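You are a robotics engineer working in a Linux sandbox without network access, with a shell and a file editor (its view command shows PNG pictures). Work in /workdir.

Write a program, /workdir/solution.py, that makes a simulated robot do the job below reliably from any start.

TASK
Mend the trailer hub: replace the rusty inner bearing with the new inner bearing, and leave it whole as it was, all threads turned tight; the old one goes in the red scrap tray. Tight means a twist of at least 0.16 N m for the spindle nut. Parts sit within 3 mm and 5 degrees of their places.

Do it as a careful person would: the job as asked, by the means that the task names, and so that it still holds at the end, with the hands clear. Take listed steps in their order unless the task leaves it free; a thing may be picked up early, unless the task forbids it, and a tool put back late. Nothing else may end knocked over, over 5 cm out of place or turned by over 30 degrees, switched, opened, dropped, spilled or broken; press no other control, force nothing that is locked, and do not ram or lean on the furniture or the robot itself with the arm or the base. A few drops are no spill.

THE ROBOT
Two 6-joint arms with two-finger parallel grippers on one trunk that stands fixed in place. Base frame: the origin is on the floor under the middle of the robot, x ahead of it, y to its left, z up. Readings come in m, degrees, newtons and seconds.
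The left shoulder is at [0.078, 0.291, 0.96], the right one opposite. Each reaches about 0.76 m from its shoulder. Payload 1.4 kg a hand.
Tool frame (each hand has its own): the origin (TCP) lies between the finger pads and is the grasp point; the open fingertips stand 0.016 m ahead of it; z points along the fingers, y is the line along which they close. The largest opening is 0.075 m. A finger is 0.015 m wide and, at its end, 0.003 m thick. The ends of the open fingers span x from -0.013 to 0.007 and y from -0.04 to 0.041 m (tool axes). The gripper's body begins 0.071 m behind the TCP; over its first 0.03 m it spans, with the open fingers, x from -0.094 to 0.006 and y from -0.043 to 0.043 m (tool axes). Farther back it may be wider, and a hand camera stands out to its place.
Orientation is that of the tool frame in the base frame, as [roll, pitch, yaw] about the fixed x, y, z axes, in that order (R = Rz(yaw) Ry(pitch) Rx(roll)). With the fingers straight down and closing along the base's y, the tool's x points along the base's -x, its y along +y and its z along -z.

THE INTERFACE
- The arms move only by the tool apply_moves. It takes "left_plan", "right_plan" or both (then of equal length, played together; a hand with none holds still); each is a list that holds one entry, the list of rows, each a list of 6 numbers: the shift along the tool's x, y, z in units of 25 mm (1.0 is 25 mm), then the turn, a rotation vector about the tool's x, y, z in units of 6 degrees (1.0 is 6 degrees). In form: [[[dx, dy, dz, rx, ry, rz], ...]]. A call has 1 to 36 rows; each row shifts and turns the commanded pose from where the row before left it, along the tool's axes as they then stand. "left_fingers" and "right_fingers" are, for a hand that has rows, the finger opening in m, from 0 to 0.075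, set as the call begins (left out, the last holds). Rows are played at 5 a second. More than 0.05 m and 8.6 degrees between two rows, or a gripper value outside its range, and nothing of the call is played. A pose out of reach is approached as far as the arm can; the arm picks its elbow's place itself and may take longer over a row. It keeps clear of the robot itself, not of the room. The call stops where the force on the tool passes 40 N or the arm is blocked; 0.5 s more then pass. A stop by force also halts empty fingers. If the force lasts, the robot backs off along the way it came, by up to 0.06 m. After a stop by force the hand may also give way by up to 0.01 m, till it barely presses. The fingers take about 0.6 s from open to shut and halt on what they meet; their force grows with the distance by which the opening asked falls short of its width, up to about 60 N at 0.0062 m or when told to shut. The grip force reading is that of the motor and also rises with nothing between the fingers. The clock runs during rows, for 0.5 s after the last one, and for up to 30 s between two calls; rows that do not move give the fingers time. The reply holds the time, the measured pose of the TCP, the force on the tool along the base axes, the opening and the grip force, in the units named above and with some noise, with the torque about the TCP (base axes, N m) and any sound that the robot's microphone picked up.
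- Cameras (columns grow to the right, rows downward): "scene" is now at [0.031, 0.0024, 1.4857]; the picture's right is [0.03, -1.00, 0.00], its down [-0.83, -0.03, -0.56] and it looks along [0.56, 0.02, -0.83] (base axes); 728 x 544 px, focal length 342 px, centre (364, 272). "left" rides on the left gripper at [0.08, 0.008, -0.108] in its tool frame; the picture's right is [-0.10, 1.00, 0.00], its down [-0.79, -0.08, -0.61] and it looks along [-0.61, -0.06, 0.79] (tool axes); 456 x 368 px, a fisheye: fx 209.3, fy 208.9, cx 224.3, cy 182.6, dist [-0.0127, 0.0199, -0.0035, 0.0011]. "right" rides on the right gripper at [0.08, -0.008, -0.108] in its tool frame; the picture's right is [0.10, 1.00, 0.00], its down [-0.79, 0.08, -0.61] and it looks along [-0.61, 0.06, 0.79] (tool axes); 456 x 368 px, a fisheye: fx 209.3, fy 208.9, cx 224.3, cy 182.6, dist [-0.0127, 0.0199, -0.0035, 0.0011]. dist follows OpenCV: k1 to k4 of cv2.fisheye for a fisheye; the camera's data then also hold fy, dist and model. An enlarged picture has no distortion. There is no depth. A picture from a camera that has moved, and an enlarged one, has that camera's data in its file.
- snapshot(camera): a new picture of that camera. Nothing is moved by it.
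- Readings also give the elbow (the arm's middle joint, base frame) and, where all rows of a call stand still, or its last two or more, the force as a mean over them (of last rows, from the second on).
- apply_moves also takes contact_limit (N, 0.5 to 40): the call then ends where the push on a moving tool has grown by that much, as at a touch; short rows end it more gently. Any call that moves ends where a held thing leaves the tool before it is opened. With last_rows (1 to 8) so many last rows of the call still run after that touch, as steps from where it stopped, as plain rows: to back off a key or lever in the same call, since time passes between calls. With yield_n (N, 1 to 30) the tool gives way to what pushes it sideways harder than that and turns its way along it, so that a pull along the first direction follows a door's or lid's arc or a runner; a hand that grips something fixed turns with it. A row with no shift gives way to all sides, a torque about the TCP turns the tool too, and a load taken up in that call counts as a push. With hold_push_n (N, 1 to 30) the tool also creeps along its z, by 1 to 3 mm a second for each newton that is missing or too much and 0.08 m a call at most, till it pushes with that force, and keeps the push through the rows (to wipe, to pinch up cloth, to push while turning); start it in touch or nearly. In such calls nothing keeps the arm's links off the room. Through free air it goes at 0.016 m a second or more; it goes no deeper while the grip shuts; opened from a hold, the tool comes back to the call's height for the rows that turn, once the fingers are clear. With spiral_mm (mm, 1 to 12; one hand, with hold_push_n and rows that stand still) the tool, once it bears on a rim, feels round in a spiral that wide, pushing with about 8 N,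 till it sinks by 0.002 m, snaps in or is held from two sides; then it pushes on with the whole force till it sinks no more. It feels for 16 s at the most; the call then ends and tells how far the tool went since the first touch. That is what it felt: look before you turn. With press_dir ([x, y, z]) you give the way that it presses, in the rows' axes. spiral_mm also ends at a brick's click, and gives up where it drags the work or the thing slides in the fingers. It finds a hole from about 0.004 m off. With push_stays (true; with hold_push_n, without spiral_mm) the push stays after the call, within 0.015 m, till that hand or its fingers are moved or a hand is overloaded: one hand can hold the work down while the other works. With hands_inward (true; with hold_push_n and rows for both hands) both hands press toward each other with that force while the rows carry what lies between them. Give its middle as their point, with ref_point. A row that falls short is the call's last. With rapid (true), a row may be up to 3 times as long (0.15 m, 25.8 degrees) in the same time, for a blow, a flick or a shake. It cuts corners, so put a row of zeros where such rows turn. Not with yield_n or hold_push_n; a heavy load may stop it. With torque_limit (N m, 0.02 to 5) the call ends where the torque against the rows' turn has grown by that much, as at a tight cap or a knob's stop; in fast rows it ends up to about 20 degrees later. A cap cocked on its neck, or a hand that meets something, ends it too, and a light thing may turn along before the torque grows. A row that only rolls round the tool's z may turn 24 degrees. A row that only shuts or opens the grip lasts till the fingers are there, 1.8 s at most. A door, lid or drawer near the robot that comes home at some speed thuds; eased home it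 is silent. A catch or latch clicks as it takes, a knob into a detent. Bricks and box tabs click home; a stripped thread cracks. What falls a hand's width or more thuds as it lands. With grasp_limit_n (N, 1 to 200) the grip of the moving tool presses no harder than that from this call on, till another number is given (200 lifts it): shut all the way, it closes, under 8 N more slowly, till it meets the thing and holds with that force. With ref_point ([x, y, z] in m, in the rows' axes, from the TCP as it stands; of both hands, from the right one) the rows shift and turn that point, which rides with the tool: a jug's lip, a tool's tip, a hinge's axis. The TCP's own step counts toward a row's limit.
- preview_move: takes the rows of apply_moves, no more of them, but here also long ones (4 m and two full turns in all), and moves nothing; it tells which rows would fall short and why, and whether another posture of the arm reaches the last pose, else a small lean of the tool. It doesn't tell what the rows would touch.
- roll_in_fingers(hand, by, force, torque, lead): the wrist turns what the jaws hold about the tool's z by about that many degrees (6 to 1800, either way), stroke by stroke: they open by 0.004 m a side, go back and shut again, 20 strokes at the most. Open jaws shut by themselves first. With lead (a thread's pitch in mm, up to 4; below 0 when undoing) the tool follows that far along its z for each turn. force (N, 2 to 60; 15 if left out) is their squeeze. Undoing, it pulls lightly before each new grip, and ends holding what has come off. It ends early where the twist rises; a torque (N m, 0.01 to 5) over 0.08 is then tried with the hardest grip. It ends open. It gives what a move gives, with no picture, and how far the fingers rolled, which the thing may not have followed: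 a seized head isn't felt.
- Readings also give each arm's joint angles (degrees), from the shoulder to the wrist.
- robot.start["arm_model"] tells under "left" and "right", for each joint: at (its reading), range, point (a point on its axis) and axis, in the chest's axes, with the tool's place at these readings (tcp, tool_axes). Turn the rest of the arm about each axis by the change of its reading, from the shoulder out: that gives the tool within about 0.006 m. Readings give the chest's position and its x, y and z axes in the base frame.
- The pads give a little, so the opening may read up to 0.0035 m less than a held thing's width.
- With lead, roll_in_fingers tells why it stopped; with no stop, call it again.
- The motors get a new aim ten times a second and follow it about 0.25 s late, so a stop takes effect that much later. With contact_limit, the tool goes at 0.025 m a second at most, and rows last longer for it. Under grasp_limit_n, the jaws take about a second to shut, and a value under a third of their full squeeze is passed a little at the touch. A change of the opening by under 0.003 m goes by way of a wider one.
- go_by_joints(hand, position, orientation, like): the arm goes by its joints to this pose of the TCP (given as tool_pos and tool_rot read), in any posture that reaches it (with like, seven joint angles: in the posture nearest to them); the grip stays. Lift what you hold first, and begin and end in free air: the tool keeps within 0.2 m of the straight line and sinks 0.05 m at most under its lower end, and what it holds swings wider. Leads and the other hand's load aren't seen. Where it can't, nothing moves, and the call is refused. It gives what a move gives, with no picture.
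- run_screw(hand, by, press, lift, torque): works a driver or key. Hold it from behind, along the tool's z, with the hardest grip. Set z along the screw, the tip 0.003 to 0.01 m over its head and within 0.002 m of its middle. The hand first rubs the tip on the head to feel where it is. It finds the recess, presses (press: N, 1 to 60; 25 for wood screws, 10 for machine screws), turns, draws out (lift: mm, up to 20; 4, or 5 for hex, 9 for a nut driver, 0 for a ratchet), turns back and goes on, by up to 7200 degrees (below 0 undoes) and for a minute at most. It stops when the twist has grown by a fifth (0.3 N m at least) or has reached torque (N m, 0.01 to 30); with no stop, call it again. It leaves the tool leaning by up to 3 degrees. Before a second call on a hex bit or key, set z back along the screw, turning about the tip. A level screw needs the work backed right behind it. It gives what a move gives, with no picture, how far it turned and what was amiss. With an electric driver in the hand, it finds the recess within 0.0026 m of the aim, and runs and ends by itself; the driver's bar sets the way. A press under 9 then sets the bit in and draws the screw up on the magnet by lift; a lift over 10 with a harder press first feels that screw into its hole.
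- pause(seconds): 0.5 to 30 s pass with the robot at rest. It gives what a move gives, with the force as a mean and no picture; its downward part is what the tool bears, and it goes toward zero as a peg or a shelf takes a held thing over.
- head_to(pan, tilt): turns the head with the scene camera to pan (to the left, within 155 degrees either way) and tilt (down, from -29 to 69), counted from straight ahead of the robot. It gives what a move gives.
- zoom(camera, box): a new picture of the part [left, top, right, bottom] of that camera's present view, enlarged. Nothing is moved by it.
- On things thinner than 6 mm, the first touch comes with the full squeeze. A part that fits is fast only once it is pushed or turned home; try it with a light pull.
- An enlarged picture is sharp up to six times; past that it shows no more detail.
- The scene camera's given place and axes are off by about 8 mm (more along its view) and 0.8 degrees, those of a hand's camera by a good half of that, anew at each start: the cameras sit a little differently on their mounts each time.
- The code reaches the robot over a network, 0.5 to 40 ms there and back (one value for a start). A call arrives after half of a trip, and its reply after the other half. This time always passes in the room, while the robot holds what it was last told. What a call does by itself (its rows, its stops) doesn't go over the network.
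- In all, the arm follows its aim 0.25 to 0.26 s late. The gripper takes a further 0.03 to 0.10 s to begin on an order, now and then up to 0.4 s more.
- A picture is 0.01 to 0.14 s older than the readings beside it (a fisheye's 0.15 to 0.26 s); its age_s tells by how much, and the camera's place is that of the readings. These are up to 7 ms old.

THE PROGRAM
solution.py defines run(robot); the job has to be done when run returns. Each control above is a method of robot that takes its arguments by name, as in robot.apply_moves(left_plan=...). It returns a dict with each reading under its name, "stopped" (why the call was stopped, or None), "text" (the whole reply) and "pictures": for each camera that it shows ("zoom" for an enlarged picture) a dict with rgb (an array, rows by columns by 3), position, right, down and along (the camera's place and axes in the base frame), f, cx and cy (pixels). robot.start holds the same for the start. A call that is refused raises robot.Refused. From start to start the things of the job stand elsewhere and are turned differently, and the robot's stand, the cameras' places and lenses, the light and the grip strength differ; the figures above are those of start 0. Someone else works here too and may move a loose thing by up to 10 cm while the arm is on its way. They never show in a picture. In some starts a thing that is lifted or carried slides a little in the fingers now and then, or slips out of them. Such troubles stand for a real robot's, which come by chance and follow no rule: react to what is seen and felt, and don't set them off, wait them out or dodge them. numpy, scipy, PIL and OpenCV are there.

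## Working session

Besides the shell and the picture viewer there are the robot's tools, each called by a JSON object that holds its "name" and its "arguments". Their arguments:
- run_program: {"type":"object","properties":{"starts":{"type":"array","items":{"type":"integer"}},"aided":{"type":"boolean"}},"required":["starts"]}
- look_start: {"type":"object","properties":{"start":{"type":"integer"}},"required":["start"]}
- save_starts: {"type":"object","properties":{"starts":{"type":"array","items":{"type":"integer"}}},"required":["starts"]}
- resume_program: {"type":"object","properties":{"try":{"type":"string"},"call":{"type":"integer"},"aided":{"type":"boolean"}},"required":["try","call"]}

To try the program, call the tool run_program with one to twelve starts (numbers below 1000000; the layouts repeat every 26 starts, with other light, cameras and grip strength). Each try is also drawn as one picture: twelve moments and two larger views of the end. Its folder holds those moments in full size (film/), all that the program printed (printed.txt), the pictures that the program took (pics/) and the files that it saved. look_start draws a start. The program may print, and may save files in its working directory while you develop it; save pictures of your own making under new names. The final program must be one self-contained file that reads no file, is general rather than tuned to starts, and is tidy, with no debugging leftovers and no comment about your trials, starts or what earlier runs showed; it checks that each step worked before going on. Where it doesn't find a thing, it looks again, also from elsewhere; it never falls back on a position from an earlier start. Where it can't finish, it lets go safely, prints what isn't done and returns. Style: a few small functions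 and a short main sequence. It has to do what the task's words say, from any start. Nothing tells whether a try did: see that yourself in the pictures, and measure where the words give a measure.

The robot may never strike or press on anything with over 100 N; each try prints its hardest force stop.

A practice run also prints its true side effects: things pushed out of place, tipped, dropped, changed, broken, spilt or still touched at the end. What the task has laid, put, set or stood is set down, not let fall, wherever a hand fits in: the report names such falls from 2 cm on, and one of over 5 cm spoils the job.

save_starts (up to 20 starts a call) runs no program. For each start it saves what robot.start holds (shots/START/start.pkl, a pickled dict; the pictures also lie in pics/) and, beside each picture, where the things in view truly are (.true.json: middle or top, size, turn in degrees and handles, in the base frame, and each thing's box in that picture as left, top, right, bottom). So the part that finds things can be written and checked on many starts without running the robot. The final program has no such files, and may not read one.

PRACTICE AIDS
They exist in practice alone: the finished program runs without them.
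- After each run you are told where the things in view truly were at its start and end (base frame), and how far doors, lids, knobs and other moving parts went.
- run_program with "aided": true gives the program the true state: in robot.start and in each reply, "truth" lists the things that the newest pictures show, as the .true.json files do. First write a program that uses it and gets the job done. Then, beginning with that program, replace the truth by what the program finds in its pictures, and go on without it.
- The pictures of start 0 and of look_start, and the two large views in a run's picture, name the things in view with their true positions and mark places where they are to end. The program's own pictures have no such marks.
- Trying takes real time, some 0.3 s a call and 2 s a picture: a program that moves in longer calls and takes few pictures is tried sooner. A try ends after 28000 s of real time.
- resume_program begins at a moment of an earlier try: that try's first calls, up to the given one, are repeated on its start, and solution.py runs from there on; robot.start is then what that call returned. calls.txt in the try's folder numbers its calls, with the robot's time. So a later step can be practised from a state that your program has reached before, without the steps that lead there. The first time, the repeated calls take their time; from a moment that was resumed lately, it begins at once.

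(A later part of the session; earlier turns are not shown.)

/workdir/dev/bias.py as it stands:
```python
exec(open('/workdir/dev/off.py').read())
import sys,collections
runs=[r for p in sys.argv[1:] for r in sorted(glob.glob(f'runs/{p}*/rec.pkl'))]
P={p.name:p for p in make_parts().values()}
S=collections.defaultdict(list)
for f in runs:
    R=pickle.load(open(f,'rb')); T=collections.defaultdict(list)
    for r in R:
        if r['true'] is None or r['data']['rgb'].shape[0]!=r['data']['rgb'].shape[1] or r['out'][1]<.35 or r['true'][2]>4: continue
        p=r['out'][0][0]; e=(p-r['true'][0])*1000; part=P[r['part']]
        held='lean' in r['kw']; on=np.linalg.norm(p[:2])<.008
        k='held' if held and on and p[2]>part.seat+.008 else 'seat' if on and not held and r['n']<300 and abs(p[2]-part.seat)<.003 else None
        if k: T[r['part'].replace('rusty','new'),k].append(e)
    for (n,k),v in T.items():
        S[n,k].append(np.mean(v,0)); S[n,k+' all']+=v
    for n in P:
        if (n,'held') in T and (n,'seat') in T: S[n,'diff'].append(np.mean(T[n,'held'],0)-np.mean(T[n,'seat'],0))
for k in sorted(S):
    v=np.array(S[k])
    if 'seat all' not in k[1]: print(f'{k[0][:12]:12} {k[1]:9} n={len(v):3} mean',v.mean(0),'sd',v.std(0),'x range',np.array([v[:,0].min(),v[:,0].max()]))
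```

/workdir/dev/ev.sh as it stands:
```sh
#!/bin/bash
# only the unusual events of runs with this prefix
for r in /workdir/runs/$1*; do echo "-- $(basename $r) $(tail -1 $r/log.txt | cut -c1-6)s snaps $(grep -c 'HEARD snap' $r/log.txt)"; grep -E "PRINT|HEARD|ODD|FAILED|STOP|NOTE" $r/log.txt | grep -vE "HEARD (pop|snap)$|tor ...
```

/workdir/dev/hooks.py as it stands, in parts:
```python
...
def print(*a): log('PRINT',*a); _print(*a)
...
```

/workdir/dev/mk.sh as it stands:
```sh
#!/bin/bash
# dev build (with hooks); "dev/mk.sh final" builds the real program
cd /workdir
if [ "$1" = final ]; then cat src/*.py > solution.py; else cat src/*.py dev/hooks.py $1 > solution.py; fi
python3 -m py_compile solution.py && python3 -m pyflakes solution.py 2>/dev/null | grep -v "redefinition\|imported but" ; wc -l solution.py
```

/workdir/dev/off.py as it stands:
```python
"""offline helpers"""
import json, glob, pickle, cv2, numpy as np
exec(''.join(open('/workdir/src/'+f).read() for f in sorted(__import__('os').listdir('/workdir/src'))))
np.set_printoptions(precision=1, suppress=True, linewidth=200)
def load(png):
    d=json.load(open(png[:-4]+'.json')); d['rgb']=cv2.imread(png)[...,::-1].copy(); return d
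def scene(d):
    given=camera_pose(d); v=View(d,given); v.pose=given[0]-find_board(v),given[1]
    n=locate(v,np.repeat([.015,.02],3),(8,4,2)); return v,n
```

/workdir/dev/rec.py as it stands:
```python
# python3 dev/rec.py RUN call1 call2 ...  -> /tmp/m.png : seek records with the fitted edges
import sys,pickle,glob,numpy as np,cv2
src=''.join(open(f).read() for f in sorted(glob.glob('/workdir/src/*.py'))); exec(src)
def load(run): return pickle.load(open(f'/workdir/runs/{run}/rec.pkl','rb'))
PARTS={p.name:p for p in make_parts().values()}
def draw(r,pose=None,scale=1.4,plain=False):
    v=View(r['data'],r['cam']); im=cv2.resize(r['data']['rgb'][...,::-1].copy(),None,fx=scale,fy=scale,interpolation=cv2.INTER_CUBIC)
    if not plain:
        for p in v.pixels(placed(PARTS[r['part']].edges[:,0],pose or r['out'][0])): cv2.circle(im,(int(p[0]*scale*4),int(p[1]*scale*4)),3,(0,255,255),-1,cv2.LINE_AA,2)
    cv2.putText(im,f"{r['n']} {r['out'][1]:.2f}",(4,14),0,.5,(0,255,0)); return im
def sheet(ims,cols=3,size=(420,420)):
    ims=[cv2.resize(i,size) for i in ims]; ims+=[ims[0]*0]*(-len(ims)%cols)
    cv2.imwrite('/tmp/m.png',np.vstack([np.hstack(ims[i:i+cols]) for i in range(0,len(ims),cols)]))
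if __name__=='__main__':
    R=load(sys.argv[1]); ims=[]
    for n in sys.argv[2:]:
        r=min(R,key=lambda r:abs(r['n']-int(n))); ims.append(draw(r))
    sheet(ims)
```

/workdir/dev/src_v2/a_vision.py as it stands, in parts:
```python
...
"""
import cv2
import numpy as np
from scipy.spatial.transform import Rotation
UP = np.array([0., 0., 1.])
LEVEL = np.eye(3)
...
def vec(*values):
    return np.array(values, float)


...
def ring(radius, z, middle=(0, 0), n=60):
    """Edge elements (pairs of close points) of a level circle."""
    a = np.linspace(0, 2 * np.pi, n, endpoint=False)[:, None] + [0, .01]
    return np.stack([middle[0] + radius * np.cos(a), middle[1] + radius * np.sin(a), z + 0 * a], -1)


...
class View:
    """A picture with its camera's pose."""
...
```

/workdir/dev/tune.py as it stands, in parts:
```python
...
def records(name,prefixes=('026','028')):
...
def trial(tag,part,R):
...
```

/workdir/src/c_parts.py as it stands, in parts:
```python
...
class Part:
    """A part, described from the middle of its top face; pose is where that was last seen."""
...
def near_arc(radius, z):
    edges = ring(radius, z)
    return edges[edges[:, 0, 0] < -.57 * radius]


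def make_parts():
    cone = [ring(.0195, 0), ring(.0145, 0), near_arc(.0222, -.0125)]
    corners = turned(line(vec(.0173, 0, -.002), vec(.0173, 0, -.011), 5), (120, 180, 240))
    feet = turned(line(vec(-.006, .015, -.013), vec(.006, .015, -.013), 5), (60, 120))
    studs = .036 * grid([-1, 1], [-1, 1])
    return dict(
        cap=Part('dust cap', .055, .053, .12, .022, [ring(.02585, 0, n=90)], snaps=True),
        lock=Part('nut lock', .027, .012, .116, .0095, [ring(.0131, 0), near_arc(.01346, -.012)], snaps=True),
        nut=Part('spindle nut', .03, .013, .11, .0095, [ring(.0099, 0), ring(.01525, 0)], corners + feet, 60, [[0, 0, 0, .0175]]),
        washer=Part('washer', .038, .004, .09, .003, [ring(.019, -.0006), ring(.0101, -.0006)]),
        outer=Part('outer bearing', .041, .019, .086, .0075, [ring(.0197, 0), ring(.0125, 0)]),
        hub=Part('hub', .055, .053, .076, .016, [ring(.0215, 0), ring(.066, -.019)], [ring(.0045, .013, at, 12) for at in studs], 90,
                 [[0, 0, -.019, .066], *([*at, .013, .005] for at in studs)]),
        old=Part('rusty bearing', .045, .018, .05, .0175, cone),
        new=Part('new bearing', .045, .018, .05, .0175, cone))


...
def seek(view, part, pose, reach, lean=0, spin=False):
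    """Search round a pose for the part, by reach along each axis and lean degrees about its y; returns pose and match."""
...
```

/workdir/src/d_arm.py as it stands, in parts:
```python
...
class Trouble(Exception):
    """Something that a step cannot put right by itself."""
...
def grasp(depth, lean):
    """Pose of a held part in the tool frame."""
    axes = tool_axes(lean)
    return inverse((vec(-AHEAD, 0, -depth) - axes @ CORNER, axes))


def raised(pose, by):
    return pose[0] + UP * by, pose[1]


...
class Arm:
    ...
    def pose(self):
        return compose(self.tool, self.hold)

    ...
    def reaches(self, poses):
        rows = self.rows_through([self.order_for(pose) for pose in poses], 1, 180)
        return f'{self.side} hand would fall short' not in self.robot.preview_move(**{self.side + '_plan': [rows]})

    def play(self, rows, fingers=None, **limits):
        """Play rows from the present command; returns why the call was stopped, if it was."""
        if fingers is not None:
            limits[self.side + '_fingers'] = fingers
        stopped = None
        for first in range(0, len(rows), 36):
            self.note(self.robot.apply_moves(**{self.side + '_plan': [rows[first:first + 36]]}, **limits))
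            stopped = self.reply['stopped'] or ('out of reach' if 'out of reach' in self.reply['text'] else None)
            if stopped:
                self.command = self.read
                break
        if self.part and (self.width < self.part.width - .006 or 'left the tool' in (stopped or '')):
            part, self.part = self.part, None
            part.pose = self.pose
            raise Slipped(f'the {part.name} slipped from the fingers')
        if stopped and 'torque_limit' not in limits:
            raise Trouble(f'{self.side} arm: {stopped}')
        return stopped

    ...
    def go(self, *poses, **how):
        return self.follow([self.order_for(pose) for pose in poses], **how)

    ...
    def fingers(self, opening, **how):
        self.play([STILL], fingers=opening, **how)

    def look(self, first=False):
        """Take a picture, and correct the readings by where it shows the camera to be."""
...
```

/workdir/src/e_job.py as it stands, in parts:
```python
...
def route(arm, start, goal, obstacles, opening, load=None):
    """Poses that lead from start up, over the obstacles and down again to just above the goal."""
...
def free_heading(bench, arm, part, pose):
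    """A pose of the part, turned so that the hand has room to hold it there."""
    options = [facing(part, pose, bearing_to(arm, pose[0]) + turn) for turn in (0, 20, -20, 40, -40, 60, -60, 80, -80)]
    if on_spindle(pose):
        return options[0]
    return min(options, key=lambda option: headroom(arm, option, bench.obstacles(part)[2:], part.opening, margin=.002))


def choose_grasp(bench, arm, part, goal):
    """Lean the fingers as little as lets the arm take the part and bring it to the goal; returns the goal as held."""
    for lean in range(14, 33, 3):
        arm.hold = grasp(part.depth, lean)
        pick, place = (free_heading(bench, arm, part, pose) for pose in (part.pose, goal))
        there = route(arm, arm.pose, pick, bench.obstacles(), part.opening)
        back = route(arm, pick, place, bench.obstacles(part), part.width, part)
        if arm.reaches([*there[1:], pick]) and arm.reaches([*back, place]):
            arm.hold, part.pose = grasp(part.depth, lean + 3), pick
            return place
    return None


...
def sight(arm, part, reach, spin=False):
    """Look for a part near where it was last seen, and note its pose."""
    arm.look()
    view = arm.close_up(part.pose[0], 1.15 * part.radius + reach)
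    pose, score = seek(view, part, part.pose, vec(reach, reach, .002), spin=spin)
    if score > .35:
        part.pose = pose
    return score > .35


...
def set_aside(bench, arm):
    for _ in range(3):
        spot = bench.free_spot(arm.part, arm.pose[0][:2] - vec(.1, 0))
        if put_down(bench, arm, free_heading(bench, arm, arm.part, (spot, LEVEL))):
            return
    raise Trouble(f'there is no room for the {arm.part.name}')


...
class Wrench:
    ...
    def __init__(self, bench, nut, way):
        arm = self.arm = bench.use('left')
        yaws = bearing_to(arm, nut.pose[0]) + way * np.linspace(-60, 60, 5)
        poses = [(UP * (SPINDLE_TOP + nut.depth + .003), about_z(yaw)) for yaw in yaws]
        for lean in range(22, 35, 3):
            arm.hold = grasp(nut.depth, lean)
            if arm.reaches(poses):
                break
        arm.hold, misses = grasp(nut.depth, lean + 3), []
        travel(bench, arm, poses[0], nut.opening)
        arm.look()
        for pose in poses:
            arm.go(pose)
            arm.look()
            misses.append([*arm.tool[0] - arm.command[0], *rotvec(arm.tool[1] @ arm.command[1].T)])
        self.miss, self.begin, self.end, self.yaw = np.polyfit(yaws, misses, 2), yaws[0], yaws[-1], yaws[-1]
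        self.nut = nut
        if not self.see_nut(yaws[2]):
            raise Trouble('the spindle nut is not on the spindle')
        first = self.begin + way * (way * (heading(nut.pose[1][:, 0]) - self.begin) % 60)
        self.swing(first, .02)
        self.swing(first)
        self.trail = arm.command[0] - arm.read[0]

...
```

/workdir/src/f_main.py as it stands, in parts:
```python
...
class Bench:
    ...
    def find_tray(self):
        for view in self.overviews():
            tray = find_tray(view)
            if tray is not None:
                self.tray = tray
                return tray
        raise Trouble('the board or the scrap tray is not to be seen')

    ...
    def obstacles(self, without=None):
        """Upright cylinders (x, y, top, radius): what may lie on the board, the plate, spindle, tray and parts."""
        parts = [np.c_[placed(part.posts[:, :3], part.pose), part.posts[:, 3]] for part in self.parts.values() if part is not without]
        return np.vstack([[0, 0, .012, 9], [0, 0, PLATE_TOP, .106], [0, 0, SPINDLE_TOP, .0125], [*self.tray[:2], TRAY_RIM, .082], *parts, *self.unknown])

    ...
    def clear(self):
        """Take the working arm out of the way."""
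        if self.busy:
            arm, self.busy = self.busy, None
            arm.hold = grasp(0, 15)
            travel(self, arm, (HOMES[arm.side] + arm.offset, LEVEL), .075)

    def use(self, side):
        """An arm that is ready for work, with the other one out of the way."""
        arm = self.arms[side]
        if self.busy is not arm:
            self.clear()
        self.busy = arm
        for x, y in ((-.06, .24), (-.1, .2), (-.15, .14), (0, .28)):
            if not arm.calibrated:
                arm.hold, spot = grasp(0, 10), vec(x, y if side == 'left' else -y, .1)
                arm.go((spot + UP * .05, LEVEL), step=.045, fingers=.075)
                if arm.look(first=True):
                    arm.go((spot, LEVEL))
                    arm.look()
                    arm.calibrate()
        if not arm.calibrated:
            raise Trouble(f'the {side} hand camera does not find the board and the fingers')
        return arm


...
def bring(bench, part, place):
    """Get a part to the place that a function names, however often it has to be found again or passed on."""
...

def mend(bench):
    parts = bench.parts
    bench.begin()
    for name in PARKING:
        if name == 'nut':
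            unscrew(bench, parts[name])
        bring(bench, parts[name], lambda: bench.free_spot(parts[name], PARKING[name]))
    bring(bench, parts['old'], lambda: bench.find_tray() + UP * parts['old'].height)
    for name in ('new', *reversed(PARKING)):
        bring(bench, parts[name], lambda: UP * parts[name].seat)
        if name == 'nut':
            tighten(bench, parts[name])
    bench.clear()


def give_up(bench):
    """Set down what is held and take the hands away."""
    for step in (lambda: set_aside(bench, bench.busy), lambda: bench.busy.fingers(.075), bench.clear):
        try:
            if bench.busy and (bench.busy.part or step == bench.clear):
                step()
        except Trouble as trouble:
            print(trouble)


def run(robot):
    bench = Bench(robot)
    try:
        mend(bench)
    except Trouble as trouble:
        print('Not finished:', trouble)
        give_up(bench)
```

View /tmp/m.png

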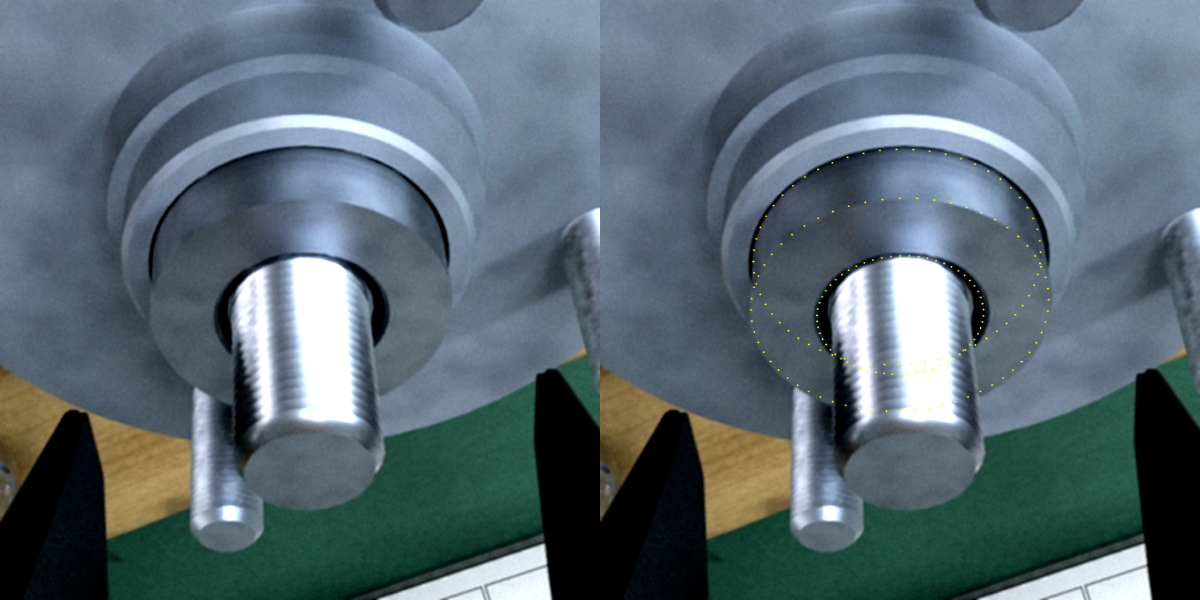

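```bash
cd /workdir; sed -i "s/\[ring(.0197, 0), ring(.0125, 0)\]/[ring(.0206, 0), ring(.0118, 0), near_arc(.0206, -.01)]/" src/c_parts.py; cat > /tmp/a.py <<'E'
import sys; sys.argv=['x']
exec(open('/workdir/dev/rec.py').read().split("if __name__")[0])
R=load('030_start54'); r=[r for r in R if r['part']=='outer bearing'][0]
v=View(r['data'],r['cam']); print(seek(v,PARTS['outer bearing'],r['guess'],*r['args'],**r['kw']))
E
python3 /tmp/a.py; dev/mk.sh
```

```text
((array([-0.00124463,  0.00085015,  0.08750404]), array([[ 0.90624635,  0.42271078,  0.00575782],
       [-0.42267963,  0.90625995, -0.00590137],
       [-0.00771266,  0.00291438,  0.99996601]])), np.float64(0.4348629424964712))
1129 solution.py
```

{"name": "run_program", "arguments": {"starts": [54,63,70,72], "aided": true}}

```text
start 54: the program ran to its end; ended at 676 s after 741 calls; force stops 0; side effects: none; picture: runs/031_start54/film.png
truly, at the start (base frame, m): new inner bearing middle [0.512, -0.042, 0.758], turned -12.0 degrees; four stud aluminum hub middle [0.44, 0.115, 0.805], turned -90.0 degrees; tall dust cap middle [0.44, 0.115, 0.843], turned -90.0 degrees; scrap top [0.335, -0.175, 0.753], turned -90.0 degrees; red scrap tray middle [0.335, -0.175, 0.761], turned -90.0 degrees; hub job board middle [0.405, 0.115, 0.748], turned -90.0 degrees; spindle stand middle [0.44, 0.115, 0.805], turned -90.0 degrees
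truly, at the end (base frame, m): four stud aluminum hub middle [0.441, 0.115, 0.805], turned -90.0 degrees; tall dust cap middle [0.441, 0.115, 0.843], turned -90.0 degrees; rusty inner bearing middle [0.332, -0.179, 0.762], turned -125.0 degrees; scrap top [0.335, -0.175, 0.753], turned -90.0 degrees; red scrap tray middle [0.335, -0.175, 0.761], turned -90.0 degrees

start 63: the program ran to its end; ended at 333 s after 383 calls; force stops 0; side effects: none; picture: runs/031_start63/film.png
truly, at the start (base frame, m): new inner bearing middle [0.579, -0.043, 0.758], turned -5.0 degrees; four stud aluminum hub middle [0.54, 0.165, 0.805], turned -90.0 degrees; tall dust cap middle [0.54, 0.165, 0.843], turned -90.0 degrees; scrap top [0.435, -0.125, 0.753], turned -90.0 degrees; red scrap tray middle [0.435, -0.125, 0.761], turned -90.0 degrees; hub job board middle [0.505, 0.165, 0.748], turned -90.0 degrees; spindle stand middle [0.54, 0.165, 0.805], turned -90.0 degrees
truly, at the end (base frame, m): green grease seal middle [0.539, 0.165, 0.775], turned -90.0 degrees; new inner bearing middle [0.579, -0.043, 0.758], turned -5.0 degrees; four stud aluminum hub middle [0.54, 0.327, 0.782], turned -90.0 degrees; small outer bearing middle [0.412, 0.269, 0.758], turned -78.0 degrees; gold thrust washer middle [0.408, 0.191, 0.751], turned -90.0 degrees; spindle nut middle [0.412, 0.346, 0.755], turned -1.0 degrees; red nut lock middle [0.41, 0.422, 0.755], turned -54.0 degrees; tall dust cap middle [0.506, 0.443, 0.776], turned -56.0 degrees; rusty inner bearing middle [0.436, -0.127, 0.762], turned -126.0 degrees; scrap top [0.435, -0.125, 0.753], turned -90.0 degrees; red scrap tray middle [0.435, -0.125, 0.761], turned -90.0 degrees
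truly, parts that move: window handle turns from 0 (shut) to 90 (open) degrees: 0 at the start, 0 to 0 on the way, 0 at the end
Not finished: right arm: out of reach

start 70: the program ran to its end; ended at 687 s after 778 calls; force stops 0; side effects: none; picture: runs/031_start70/film.png
truly, at the start (base frame, m): new inner bearing middle [0.442, -0.085, 0.758], turned 17.0 degrees; four stud aluminum hub middle [0.44, 0.065, 0.805], turned -90.0 degrees; tall dust cap middle [0.44, 0.065, 0.843], turned -90.0 degrees; scrap top [0.402, -0.212, 0.753], turned -89.0 degrees; hub job board middle [0.405, 0.065, 0.748], turned -90.0 degrees; red scrap tray middle [0.402, -0.212, 0.761], turned -89.0 degrees; spindle stand middle [0.44, 0.065, 0.805], turned -90.0 degrees
truly, at the end (base frame, m): four stud aluminum hub middle [0.44, 0.065, 0.805], turned -90.0 degrees; tall dust cap middle [0.44, 0.065, 0.843], turned -86.0 degrees; rusty inner bearing middle [0.407, -0.211, 0.762], turned -115.0 degrees; scrap top [0.402, -0.212, 0.753], turned -88.0 degrees; red scrap tray middle [0.402, -0.212, 0.761], turned -88.0 degrees

start 72: the program ran to its end; ended at 650 s after 738 calls; force stops 0; side effects: none; picture: runs/031_start72/film.png
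truly, at the start (base frame, m): new inner bearing middle [0.578, 0.0, 0.758], turned -121.0 degrees; four stud aluminum hub middle [0.54, 0.165, 0.805], turned -90.0 degrees; tall dust cap middle [0.54, 0.165, 0.843], turned -90.0 degrees; scrap top [0.435, -0.125, 0.753], turned -90.0 degrees; red scrap tray middle [0.435, -0.125, 0.761], turned -90.0 degrees; hub job board middle [0.505, 0.165, 0.748], turned -90.0 degrees; spindle stand middle [0.54, 0.165, 0.805], turned -90.0 degrees
truly, at the end (base frame, m): four stud aluminum hub middle [0.54, 0.165, 0.805], turned -90.0 degrees; tall dust cap middle [0.54, 0.165, 0.843], turned -89.0 degrees; rusty inner bearing middle [0.434, -0.126, 0.762], turned -123.0 degrees; scrap top [0.432, -0.128, 0.753], turned -89.0 degrees; red scrap tray middle [0.432, -0.128, 0.761], turned -89.0 degrees
truly, parts that move: window handle turns from 0 (shut) to 90 (open) degrees: 0 at the start, 0 to 0 on the way, 0 at the end
```

```bash
cd /workdir; dev/ev.sh 031; tail -22 runs/031_start63/log.txt | cut -c1-150; python3 dev/bias.py 031
```

```text
-- 031_start54  675.5s snaps 2
-- 031_start63  333.3s snaps 0
 329.1  ODD apply_moves {'right hand out of reach, approached as far as the arm can': 'row 9 (row 9: joint 4 at its end (1 is at t
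 329.1 PRINT Not finished: right arm: out of reach
-- 031_start70  686.5s snaps 2
-- 031_start72  649.5s snaps 2
 313.2 #354 l 1r [-106.1 -292.6 50.4] y-50 t[1.5 -0.1] lag [-1.5 2.2 0.3] F [-2.4 2.1 -0.9] Tz 0.03 w 0.044 52.3 
 313.2  see rusty 0.67 [-106.1 -293.3 50.7] y-50 t[2. -0.2] | err [-0.1 -0.3 -1.3] y-126 t2 | look [-0. -0.7 0.3] [0.1 0.4 -0.1]
 314.2 #357 l 1r [-104.4 -292.6 54.2] y-50 t[0.7 0.1] lag [-1.1 2.1 0.7] F [0.5 -1.1 -2.1] Tz -0.01 w 0.044 52.6 
 314.2  see rusty 0.64 [-104.2 -292.8 54.4] y-50 t[0.8 0.1] | err [0.8 -0.8 -0.6] y-126 t1 | look [0.1 -0. 0.4] [-0. 0.1 -0.1]
 315.1 #360 l 1r [-103.2 -293.2 51.2] y-50 t[0.5 0.3] lag [-0.1 1.7 3.5] F [0.1 0.2 -0.4] Tz 0.02 w 0.044 52.2 
 315.9 #361 l 1r [-103.6 -292.7 44.6] y-50 t[0.7 0.2] lag [-0.5 2.2 2.9] F [-3.5 3.3 -0.3] Tz -0.01 w 0.044 52.7 
 316.6 #362 l 1r [-103.6 -293.2 39.2] y-50 t[0.6 0.2] lag [-0.5 1.7 3.5] F [-1.3 0.9 1. ] Tz 0.02 w 0.044 53.1 
 317.3 #363 l 1r [-104. -293.7 33.1] y-50 t[0.6 0.2] lag [-0.9 1.2 3.4] F [-1. 0.1 0. ] Tz -0.02 w 0.044 52.7 
 318.0 #364 l 1r [-103.5 -293.8 27.9] y-50 t[0.4 0.4] lag [-0.4 1.1 4.2] F [3.5 -3.1 0. ] Tz 0.0 w 0.044 52.6 
 318.7 #365 l 1r [-104.4 -293.9 21.8] y-50 t[0.6 0.2] lag [-1.3 1. 3.5] F [-0.8 0.5 0.1] Tz -0.04 w 0.044 52.2 
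 318.7  see rusty 0.73 [-103.1 -293.8 23. ] y-50 t[0.5 0.5] | err [-0.1 -0.8 -0. ] y-126 t1 | look [1.4 -0. 1. ] [-0.1 -0.1 0. ]
 319.7 #368 l 1r [-102.8 -293.8 23. ] y-50 t[0.4 0.6] lag [-1. 1. 1.7] F [3.4 -4.4 -1.6] Tz -0.05 w 0.044 52.5 
 320.6 #369 l 1r [-101.8 -294.3 24.2] y-50 t[0.3 0.5] lag [0. 0.5 2.9] F [-0.8 0.5 -0.2] Tz -0.01 w 0.0629 0.1 
 320.6  see rusty 0.78 [-103.3 -293. 21.7] y-50 t[-0. 0.2] | err [0.7 -1. -0.3] y-126 t0 | look [0. 0.6 -0.4] [0.1 0.1 -0. ]
 320.6 === CARRY new bearing [37.6 -208.2 18.1] y0 t[0. 0.] -> None lean 32 previews 7 call 378
 321.6 #379 l 1r [-101.2 -293.2 33.1] y-50 t[-8.6 11. ] lag [0.4 1.3 0.8] F [2.7 -1.6 -1.2] Tz -0.01 w 0.0629 0.1 
 326.7 #380 l 23r [-288. 301.7 253.5] y0 t[-0.4 -0. ] lag [-1.6 1.7 1. ] F [0.4 0.5 0.7] Tz 0.02 w 0.0751 0.1 
 329.1  ODD apply_moves {'right hand out of reach, approached as far as the arm can': 'row 9 (row 9: joint 4 at its end (1 is at the shoulder); short 
 329.1 #381 r 10r [-70.3 -249.1 150.4] y0 t[0.7 0.1] lag [0. 0. 0.] F [1. -0.4 0.8] Tz 0.03 w 0.0751 0.0 
 329.1 PRINT Not finished: right arm: out of reach
 330.0 #382 r 1r [-68.6 -248.2 158.9] y0 t[4.4 -0.5] lag [1.3 0.7 1.2] F [4.1 2.3 -0.1] Tz 0.0 w 0.0751 0.1 
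 333.3 #383 r 14r [-264.1 -554.1 236.9] y-0 t[0.3 0.6] lag [-1. -0.2 -4.2] F [0.5 0.5 -0.1] Tz 0.0 w 0.0751 0.0 
dust cap     diff      n=  4 mean [ 0.1 -0.2 -0.2] sd [0.4 0.2 0.3] x range [-0.4  0.6]
dust cap     held      n=  4 mean [ 0.  -0.3 -0.3] sd [0.3 0.2 0.2] x range [-0.3  0.3]
dust cap     held all  n= 16 mean [-0.1 -0.3 -0.3] sd [0.5 0.4 0.5] x range [-0.5  1.4]
dust cap     seat      n=  4 mean [-0.1 -0.1 -0.1] sd [0.1 0.1 0.1] x range [-0.2  0.1]
hub          diff      n=  4 mean [-0.2  0.1 -0.1] sd [0.4 0.4 0.2] x range [-0.9  0.2]
hub          held      n=  4 mean [-0.7  0.3  1.1] sd [0.4 0.1 0.2] x range [-1.  -0.1]
hub          held all  n= 17 mean [-0.8  0.2  1. ] sd [0.4 0.5 0.6] x range [-1.5 -0.1]
hub          seat      n=  4 mean [-0.5  0.2  1.2] sd [0.4 0.4 0.2] x range [-1.2 -0.2]
new bearing  held      n=  4 mean [ 0.  -0.3  0.3] sd [0.2 0.3 0.6] x range [-0.2  0.3]
new bearing  held all  n= 14 mean [-0.  -0.1  0.6] sd [0.4 0.3 0.5] x range [-1.   0.6]
nut lock     diff      n=  4 mean [ 0.1 -0.2 -0.1] sd [0.2 0.2 0.4] x range [-0.2  0.4]
nut lock     held      n=  4 mean [ 0.4 -0.6 -0.3] sd [0.2 0.2 0.3] x range [0.3 0.6]
nut lock     held all  n= 14 mean [ 0.5 -0.6 -0.2] sd [0.4 0.4 0.6] x range [-0.1  1.2]
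nut lock     seat      n=  4 mean [ 0.3 -0.3 -0.2] sd [0.1 0.1 0.1] x range [0.1 0.5]
outer bearin diff      n=  4 mean [-0.2  0.4 -1. ] sd [0.3 0.5 1.4] x range [-0.4  0.2]
outer bearin held      n=  4 mean [-1.2  0.6  0.6] sd [0.4 0.2 1.3] x range [-1.7 -0.8]
outer bearin held all  n= 18 mean [-1.   0.5  1.1] sd [0.5 0.4 1.1] x range [-1.7 -0.3]
outer bearin seat      n=  4 mean [-1.   0.2  1.6] sd [0.2 0.4 0.4] x range [-1.3 -0.8]
spindle nut  diff      n=  4 mean [-0.2  0.3  0. ] sd [0.3 0.3 0.3] x range [-0.6  0.3]
spindle nut  held      n=  4 mean [-0.7  0.4  0.7] sd [0.2 0.4 0.4] x range [-1.  -0.5]
spindle nut  held all  n= 17 mean [-0.6  0.5  0.8] sd [0.4 0.6 0.7] x range [-1.3  0.2]
spindle nut  seat      n=  4 mean [-0.5  0.2  0.6] sd [0.4 0.2 0.2] x range [-0.9 -0.1]
washer       diff      n=  4 mean [-0.6 -0.1  0.4] sd [0.4 0.2 0.1] x range [-1.2 -0.1]
washer       held      n=  4 mean [-0.6 -0.1  1. ] sd [0.2 0.2 0.3] x range [-0.9 -0.3]
washer       held all  n= 15 mean [-0.6 -0.1  0.9] sd [0.3 0.3 0.5] x range [-1.3  0.1]
washer       seat      n=  4 mean [-0.1  0.   0.6] sd [0.5 0.1 0.2] x range [-0.6  0.6]
```

```bash
cd /workdir; cat > /tmp/a.py <<'E'
exec(open('/workdir/dev/tune.py').read())
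np.set_printoptions(precision=1,suppress=True)
for f in ('/tmp/recs_oute.pkl','/tmp/recs_wash.pkl'):
    if os.path.exists(f): os.remove(f)
R=records('outer',('031',))
for a,b,c in ((.0206,.0118,.0206),(.0208,.0119,.0208),(.0208,.0121,.0208),(.0207,.0121,.0207)):
    trial(f'{a} {b}',Part('o',.041,.019,.086,.0075,[ring(a,0),ring(b,0),near_arc(c,-.01)]),R)
R=records('washer',('031',))
for a,b in ((.019,.0101),(.0191,.01015),(.01915,.0102)):
    trial(f'{a} {b}',Part('o',.038,.004,.09,.003,[ring(a,-.0006),ring(b,-.0006)]),R)
E
python3 /tmp/a.py; grep -n "CARRY" runs/031_start70/log.txt | cut -c1-120 | sed 's/t\[[^]]*\]//g' | awk '{print $2,$5,$NF}' | tr '\n' ';'
```

```text
0.0206 0.0118 board  13 [-0.5 -0.5  0.6  0.   7.4] sd [0.6 0.8 0.6 0.2 0.3] min score 0.70
0.0206 0.0118 held    8 [-1.   0.5  1.2  0.2  6.8] sd [0.5 0.3 0.7 0.3 0.2] min score 0.65
0.0206 0.0118 seat   11 [-0.9  0.2  1.5  0.5  4.7] sd [0.6 0.5 1.  0.5 0.4] min score 0.40
0.0208 0.0119 board  13 [ 0.2 -0.7  0.   0.   7.3] sd [0.7 0.7 0.5 0.3 0.3] min score 0.69
0.0208 0.0119 held    8 [-0.5  0.2  0.8  0.3  6.8] sd [0.5 0.3 0.6 0.2 0.2] min score 0.65
0.0208 0.0119 seat   11 [-0.4 -0.1  1.   0.7  4.6] sd [0.7 0.6 1.  0.5 0.3] min score 0.39
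0.0208 0.0121 board  13 [ 0.4 -0.8 -0.1  0.   8. ] sd [0.6 0.7 0.6 0.2 0.4] min score 0.75
0.0208 0.0121 held    8 [-0.2 -0.   0.4  0.1  7.6] sd [0.4 0.2 0.6 0.2 0.2] min score 0.72
0.0208 0.0121 seat   11 [-0.1 -0.2  0.7  0.6  4.9] sd [0.4 0.5 0.8 0.5 0.4] min score 0.41
0.0207 0.0121 board  13 [ 0.  -0.6  0.1  0.   8.1] sd [0.6 0.7 0.6 0.3 0.3] min score 0.76
0.0207 0.0121 held    8 [-0.5  0.1  0.6  0.1  7.7] sd [0.4 0.3 0.7 0.2 0.2] min score 0.73
0.0207 0.0121 seat   11 [-0.3 -0.   0.9  0.5  4.9] sd [0.4 0.4 0.8 0.5 0.4] min score 0.43
0.019 0.0101  board  12 [-0.3  0.5  0.1  0.2  9.1] sd [0.5 0.9 0.6 0.2 0.2] min score 0.87
0.019 0.0101  held    7 [-0.8  0.1  0.8  0.2  8.6] sd [0.4 0.3 0.5 0.3 0.2] min score 0.81
0.019 0.0101  seat   11 [-0.  -0.   0.6  0.3  6.3] sd [0.6 0.2 0.4 0.2 0.2] min score 0.60
0.0191 0.01015board  12 [ 0.2  0.2 -0.4  0.2  9.1] sd [0.6 0.8 0.7 0.2 0.3] min score 0.86
0.0191 0.01015held    7 [-0.4 -0.2  0.4  0.1  8.6] sd [0.4 0.3 0.5 0.3 0.2] min score 0.81
0.0191 0.01015seat   11 [ 0.5 -0.3  0.   0.3  6.3] sd [0.6 0.2 0.5 0.2 0.2] min score 0.60
0.01915 0.0102board  12 [ 0.5  0.  -0.7  0.2  9.1] sd [0.6 0.8 0.7 0.2 0.2] min score 0.87
0.01915 0.0102held    7 [-0.  -0.4  0.   0.2  8.7] sd [0.4 0.3 0.5 0.3 0.2] min score 0.81
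0.01915 0.0102seat   11 [ 0.8 -0.4 -0.3  0.4  6.3] sd [0.7 0.2 0.4 0.2 0.2] min score 0.60
12.4 dust 18;36.0 nut 58;219.0 spindle 170;241.5 washer 210;261.6 outer 2;282.2 hub 278;308.8 rusty ca;334.8 new 36;366.1 hub 418;400.2 outer 2;426.8 washer 523;450.1 spindle call;629.0 nut 68;652.7 dust 730;
```

```bash
cd /workdir; python3 - <<'E'
def sub(p,a,b):
    s=open(p).read(); assert s.count(a)==1,(p,a,s.count(a)); open(p,'w').write(s.replace(a,b))
sub('src/c_parts.py','[ring(.0206, 0), ring(.0118, 0), near_arc(.0206, -.01)]','[ring(.0208, 0), ring(.0121, 0), near_arc(.0208, -.01)]')
sub('src/c_parts.py','[ring(.019, -.0006), ring(.0101, -.0006)]','[ring(.0191, -.0006), ring(.01015, -.0006)]')
sub('src/d_arm.py','''    def play(self, rows, fingers=None, **limits):''','''    def lean_to_reach(self, depth, ways, least=14):
        """Lean the fingers little more than it takes to reach all the poses that a function lists; False if no lean does."""
        for lean in range(least, 35, 3):
            self.hold = grasp(depth, lean)
            if all(self.reaches(poses) for poses in ways()):
                self.hold = grasp(depth, lean + 3)
                return True
        return False

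    def play(self, rows, fingers=None, **limits):''')
sub('src/e_job.py','''    """Lean the fingers as little as lets the arm take the part and bring it to the goal; returns the goal as held."""
    for lean in range(14, 33, 3):
        arm.hold = grasp(part.depth, lean)
        pick, place = (free_heading(bench, arm, part, pose) for pose in (part.pose, goal))
        there = route(arm, arm.pose, pick, bench.obstacles(), part.opening)
        back = route(arm, pick, place, bench.obstacles(part), part.width, part)
        if arm.reaches([*there[1:], pick]) and arm.reaches([*back, place]):
            arm.hold, part.pose = grasp(part.depth, lean + 3), pick
            return place
    return None
''','''    """Choose how to hold the part on its way to the goal; returns the goal as held, or None if out of reach."""
    def ends():
        return [free_heading(bench, arm, part, pose) for pose in (part.pose, goal)]

    def ways():
        pick, place = ends()
        yield [*route(arm, arm.pose, pick, bench.obstacles(), part.opening)[1:], pick]
        yield [*route(arm, pick, place, bench.obstacles(part), part.width, part), place]

    if not arm.lean_to_reach(part.depth, ways):
        return None
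    part.pose, place = ends()
    return place
''')
sub('src/e_job.py','''        for lean in range(22, 35, 3):
            arm.hold = grasp(nut.depth, lean)
            if arm.reaches(poses):
                break
        arm.hold, misses = grasp(nut.depth, lean + 3), []
''','''        if not arm.lean_to_reach(nut.depth, lambda: [poses], least=22):
            raise Trouble('the spindle nut is out of reach')
        misses = []
''')
sub('src/e_job.py','''    if score > .35:
        part.pose = pose
    return score > .35''','''    if score > .3:
        part.pose = pose
    return score > .3''')
sub('src/f_main.py','''            if not arm.calibrated:
                arm.hold, spot = grasp(0, 10), vec(x, y if side == 'left' else -y, .1)
                arm.go((spot + UP * .05, LEVEL), step=.045, fingers=.075)
                if arm.look(first=True):
                    arm.go((spot, LEVEL))
''','''            spot = vec(x, y if side == 'left' else -y, .1), LEVEL
            if not arm.calibrated and arm.lean_to_reach(0, lambda: [[raised(spot, .05), spot]], least=7):
                arm.go(raised(spot, .05), step=.045, fingers=.075)
                if arm.look(first=True):
                    arm.go(spot)
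''')
sub('src/f_main.py','''    bring(bench, parts['old'], lambda: bench.find_tray() + UP * parts['old'].height)
''','''    scrap(bench, parts['old'])
''')
sub('src/f_main.py','''def mend(bench):''','''def scrap(bench, part):
    for _ in range(4):
        if np.linalg.norm((part.pose[0] - bench.find_tray())[:2]) < .04:
            return
        bring(bench, part, lambda: bench.tray + UP * part.height)
    raise Trouble(f'the {part.name} is not in the scrap tray')


def mend(bench):''')
s=open('src/f_main.py').read()
a=s.index('def give_up'); b=s.index('def run(')
s=s[:a]+'''def give_up(bench):
    """Set down what is held, let go and take the hand away."""
    arm = bench.busy
    with suppress(Trouble):
        if arm.part:
            set_aside(bench, arm)
    with suppress(Trouble):
        arm.part = None
        arm.fingers(min(.075, arm.width + .015))
        bench.clear()


'''+s[b:]
s=s.replace('''        give_up(bench)
''','''        if bench.busy:
            give_up(bench)
''')
open('src/f_main.py','w').write(s)
sub('src/a_vision.py','import cv2\n','from contextlib import suppress\n\nimport cv2\n')
E
dev/mk.sh
```

```text
1152 solution.py
```

{"name": "run_program", "arguments": {"starts": [63,78,79,80,81,82,83,84,85,86], "aided": true}}

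```text
start 63: the program ran to its end; ended at 746 s after 883 calls; force stops 0; side effects: none; picture: runs/032_start63/film.png
truly, at the start (base frame, m): new inner bearing middle [0.579, -0.043, 0.758], turned -5.0 degrees; four stud aluminum hub middle [0.54, 0.165, 0.805], turned -90.0 degrees; tall dust cap middle [0.54, 0.165, 0.843], turned -90.0 degrees; scrap top [0.435, -0.125, 0.753], turned -90.0 degrees; red scrap tray middle [0.435, -0.125, 0.761], turned -90.0 degrees; hub job board middle [0.505, 0.165, 0.748], turned -90.0 degrees; spindle stand middle [0.54, 0.165, 0.805], turned -90.0 degrees
truly, at the end (base frame, m): four stud aluminum hub middle [0.541, 0.165, 0.805], turned -90.0 degrees; tall dust cap middle [0.541, 0.165, 0.843], turned -90.0 degrees; rusty inner bearing middle [0.435, -0.128, 0.762], turned -83.0 degrees; scrap top [0.435, -0.125, 0.753], turned -90.0 degrees; red scrap tray middle [0.435, -0.125, 0.761], turned -90.0 degrees
truly, parts that move: window handle turns from 0 (shut) to 90 (open) degrees: 0 at the start, 0 to 0 on the way, 0 at the end

start 78: the program ran to its end; ended at 674 s after 811 calls; force stops 0; side effects: none; picture: runs/032_start78/film.png
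truly, at the start (base frame, m): new inner bearing middle [0.492, -0.052, 0.758], turned 95.0 degrees; four stud aluminum hub middle [0.54, 0.115, 0.805], turned -90.0 degrees; tall dust cap middle [0.54, 0.115, 0.843], turned -90.0 degrees; scrap top [0.435, -0.175, 0.753], turned -90.0 degrees; red scrap tray middle [0.435, -0.175, 0.761], turned -90.0 degrees; hub job board middle [0.505, 0.115, 0.748], turned -90.0 degrees; spindle stand middle [0.54, 0.115, 0.805], turned -90.0 degrees
truly, at the end (base frame, m): four stud aluminum hub middle [0.541, 0.115, 0.805], turned -90.0 degrees; tall dust cap middle [0.541, 0.115, 0.843], turned -89.0 degrees; rusty inner bearing middle [0.436, -0.176, 0.762], turned -102.0 degrees; scrap top [0.435, -0.175, 0.753], turned -90.0 degrees; red scrap tray middle [0.435, -0.175, 0.761], turned -90.0 degrees

start 79: the program ran to its end; ended at 261 s after 251 calls; force stops 0; side effects: none; picture: runs/032_start79/film.png
truly, at the start (base frame, m): new inner bearing middle [0.558, -0.084, 0.758], turned 45.0 degrees; four stud aluminum hub middle [0.49, 0.115, 0.805], turned -90.0 degrees; tall dust cap middle [0.49, 0.115, 0.843], turned -90.0 degrees; scrap top [0.407, -0.088, 0.753], turned 77.0 degrees; red scrap tray middle [0.407, -0.088, 0.761], turned 77.0 degrees; hub job board middle [0.455, 0.115, 0.748], turned -90.0 degrees; spindle stand middle [0.49, 0.115, 0.805], turned -90.0 degrees
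truly, at the end (base frame, m): new inner bearing middle [0.558, -0.084, 0.758], turned 45.0 degrees; four stud aluminum hub middle [0.489, 0.115, 0.805], turned -90.0 degrees; small outer bearing middle [0.49, 0.115, 0.825], turned -90.0 degrees; gold thrust washer middle [0.49, 0.116, 0.837], turned -90.0 degrees; spindle nut middle [0.361, 0.296, 0.755], turned 0.0 degrees; red nut lock middle [0.358, 0.369, 0.755], turned -51.0 degrees; tall dust cap middle [0.454, 0.389, 0.776], turned -52.0 degrees; scrap top [0.407, -0.088, 0.753], turned 77.0 degrees; red scrap tray middle [0.407, -0.088, 0.761], turned 77.0 degrees
no grip on the washer
Not finished: the washer is not to be found

start 80: the program ran to its end; ended at 693 s after 826 calls; force stops 0; side effects: none; picture: runs/032_start80/film.png
truly, at the start (base frame, m): new inner bearing middle [0.512, -0.042, 0.758], turned -12.0 degrees; four stud aluminum hub middle [0.44, 0.115, 0.805], turned -90.0 degrees; tall dust cap middle [0.44, 0.115, 0.843], turned -90.0 degrees; scrap top [0.335, -0.175, 0.753], turned -90.0 degrees; red scrap tray middle [0.335, -0.175, 0.761], turned -90.0 degrees; spindle stand middle [0.44, 0.115, 0.805], turned -90.0 degrees; hub job board middle [0.405, 0.115, 0.748], turned -90.0 degrees
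truly, at the end (base frame, m): four stud aluminum hub middle [0.441, 0.115, 0.805], turned -89.0 degrees; tall dust cap middle [0.441, 0.115, 0.843], turned -90.0 degrees; rusty inner bearing middle [0.335, -0.179, 0.762], turned -127.0 degrees; scrap top [0.337, -0.175, 0.753], turned -90.0 degrees; red scrap tray middle [0.337, -0.175, 0.761], turned -90.0 degrees
the spindle nut slipped from the fingers
the nut lock slipped from the fingers

start 81: the program ran to its end; ended at 323 s after 343 calls; force stops 0; side effects: none; picture: runs/032_start81/film.png
truly, at the start (base frame, m): new inner bearing middle [0.456, 0.008, 0.758], turned -29.0 degrees; four stud aluminum hub middle [0.54, 0.165, 0.805], turned -90.0 degrees; tall dust cap middle [0.54, 0.165, 0.843], turned -90.0 degrees; scrap top [0.435, -0.125, 0.753], turned -90.0 degrees; red scrap tray middle [0.435, -0.125, 0.761], turned -90.0 degrees; hub job board middle [0.505, 0.165, 0.748], turned -90.0 degrees
truly, at the end (base frame, m): green grease seal middle [0.539, 0.165, 0.775], turned -89.0 degrees; new inner bearing middle [0.456, 0.008, 0.758], turned -29.0 degrees; four stud aluminum hub middle [0.552, 0.322, 0.782], turned -90.0 degrees; small outer bearing middle [0.409, 0.267, 0.758], turned -78.0 degrees; gold thrust washer middle [0.404, 0.194, 0.751], turned -84.0 degrees; spindle nut middle [0.412, 0.342, 0.755], turned 0.0 degrees; red nut lock middle [0.409, 0.416, 0.755], turned -53.0 degrees; tall dust cap middle [0.504, 0.434, 0.776], turned -56.0 degrees; rusty inner bearing middle [0.368, -0.013, 0.758], turned -121.0 degrees; scrap top [0.435, -0.125, 0.753], turned -90.0 degrees; red scrap tray middle [0.435, -0.125, 0.761], turned -90.0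 degrees
Not finished: left arm: out of reach

start 82: the program ran to its end; ended at 662 s after 723 calls; force stops 0; side effects: none; picture: runs/032_start82/film.png
truly, at the start (base frame, m): new inner bearing middle [0.552, -0.045, 0.758], turned -136.0 degrees; four stud aluminum hub middle [0.49, 0.115, 0.805], turned -90.0 degrees; tall dust cap middle [0.49, 0.115, 0.843], turned -90.0 degrees; scrap top [0.405, -0.112, 0.753], turned 132.0 degrees; red scrap tray middle [0.405, -0.112, 0.761], turned 132.0 degrees; hub job board middle [0.455, 0.115, 0.748], turned -90.0 degrees; spindle stand middle [0.49, 0.115, 0.805], turned -90.0 degrees
truly, at the end (base frame, m): four stud aluminum hub middle [0.49, 0.116, 0.805], turned -90.0 degrees; tall dust cap middle [0.49, 0.116, 0.843], turned -89.0 degrees; rusty inner bearing middle [0.405, -0.112, 0.762], turned -117.0 degrees; scrap top [0.403, -0.114, 0.753], turned 132.0 degrees; red scrap tray middle [0.403, -0.114, 0.761], turned 132.0 degrees

start 83: the program ran to its end; ended at 322 s after 360 calls; force stops 0; side effects: none; picture: runs/032_start83/film.png
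truly, at the start (base frame, m): new inner bearing middle [0.429, 0.031, 0.758], turned 49.0 degrees; four stud aluminum hub middle [0.54, 0.165, 0.805], turned -90.0 degrees; tall dust cap middle [0.54, 0.165, 0.843], turned -90.0 degrees; scrap top [0.566, -0.048, 0.753], turned 178.0 degrees; hub job board middle [0.505, 0.165, 0.748], turned -90.0 degrees; spindle stand middle [0.54, 0.165, 0.805], turned -90.0 degrees; red scrap tray middle [0.566, -0.048, 0.761], turned 178.0 degrees
truly, at the end (base frame, m): green grease seal middle [0.54, 0.165, 0.775], turned -89.0 degrees; new inner bearing middle [0.429, 0.031, 0.758], turned 49.0 degrees; four stud aluminum hub middle [0.537, 0.322, 0.782], turned -90.0 degrees; small outer bearing middle [0.409, 0.27, 0.758], turned -79.0 degrees; gold thrust washer middle [0.406, 0.193, 0.751], turned -92.0 degrees; spindle nut middle [0.412, 0.343, 0.755], turned 0.0 degrees; red nut lock middle [0.41, 0.418, 0.755], turned -53.0 degrees; tall dust cap middle [0.505, 0.437, 0.776], turned -56.0 degrees; rusty inner bearing middle [0.445, -0.041, 0.758], turned -116.0 degrees; scrap top [0.566, -0.048, 0.753], turned 178.0 degrees
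Not finished: left arm: out of reach

start 84: the program ran to its end; ended at 657 s after 740 calls; force stops 0; side effects: none; picture: runs/032_start84/film.png
truly, at the start (base frame, m): new inner bearing middle [0.496, -0.043, 0.758], turned 50.0 degrees; four stud aluminum hub middle [0.54, 0.115, 0.805], turned -90.0 degrees; tall dust cap middle [0.54, 0.115, 0.843], turned -90.0 degrees; scrap top [0.435, -0.175, 0.753], turned -90.0 degrees; red scrap tray middle [0.435, -0.175, 0.761], turned -90.0 degrees; hub job board middle [0.505, 0.115, 0.748], turned -90.0 degrees; spindle stand middle [0.54, 0.115, 0.805], turned -90.0 degrees
truly, at the end (base frame, m): four stud aluminum hub middle [0.54, 0.115, 0.805], turned -90.0 degrees; tall dust cap middle [0.54, 0.115, 0.843], turned -90.0 degrees; rusty inner bearing middle [0.437, -0.177, 0.762], turned -102.0 degrees; scrap top [0.435, -0.175, 0.753], turned -90.0 degrees; red scrap tray middle [0.435, -0.175, 0.761], turned -90.0 degrees

start 85: the program ran to its end; ended at 674 s after 750 calls; force stops 0; side effects: none; picture: runs/032_start85/film.png
truly, at the start (base frame, m): new inner bearing middle [0.607, 0.044, 0.758], turned 90.0 degrees; four stud aluminum hub middle [0.54, 0.165, 0.805], turned -90.0 degrees; tall dust cap middle [0.54, 0.165, 0.843], turned -90.0 degrees; scrap top [0.435, -0.125, 0.753], turned -90.0 degrees; red scrap tray middle [0.435, -0.125, 0.761], turned -90.0 degrees
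truly, at the end (base frame, m): four stud aluminum hub middle [0.54, 0.165, 0.805], turned -90.0 degrees; tall dust cap middle [0.54, 0.165, 0.843], turned -90.0 degrees; rusty inner bearing middle [0.434, -0.124, 0.762], turned -124.0 degrees; scrap top [0.435, -0.126, 0.753], turned -90.0 degrees; red scrap tray middle [0.435, -0.126, 0.761], turned -90.0 degrees

start 86: the program ran to its end; ended at 682 s after 770 calls; force stops 0; side effects: none; picture: runs/032_start86/film.png
truly, at the start (base frame, m): new inner bearing middle [0.501, 0.012, 0.758], turned 78.0 degrees; four stud aluminum hub middle [0.49, 0.165, 0.805], turned -90.0 degrees; tall dust cap middle [0.49, 0.165, 0.843], turned -90.0 degrees; scrap top [0.376, -0.013, 0.753], turned -165.0 degrees; red scrap tray middle [0.376, -0.013, 0.761], turned -165.0 degrees; hub job board middle [0.455, 0.165, 0.748], turned -90.0 degrees; spindle stand middle [0.49, 0.165, 0.805], turned -90.0 degrees
truly, at the end (base frame, m): four stud aluminum hub middle [0.49, 0.165, 0.805], turned -90.0 degrees; tall dust cap middle [0.49, 0.165, 0.843], turned -90.0 degrees; rusty inner bearing middle [0.376, -0.014, 0.762], turned -119.0 degrees; scrap top [0.373, -0.019, 0.753], turned -165.0 degrees; hub job board middle [0.455, 0.165, 0.748], turned -90.0 degrees
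the nut lock is not where it was
```

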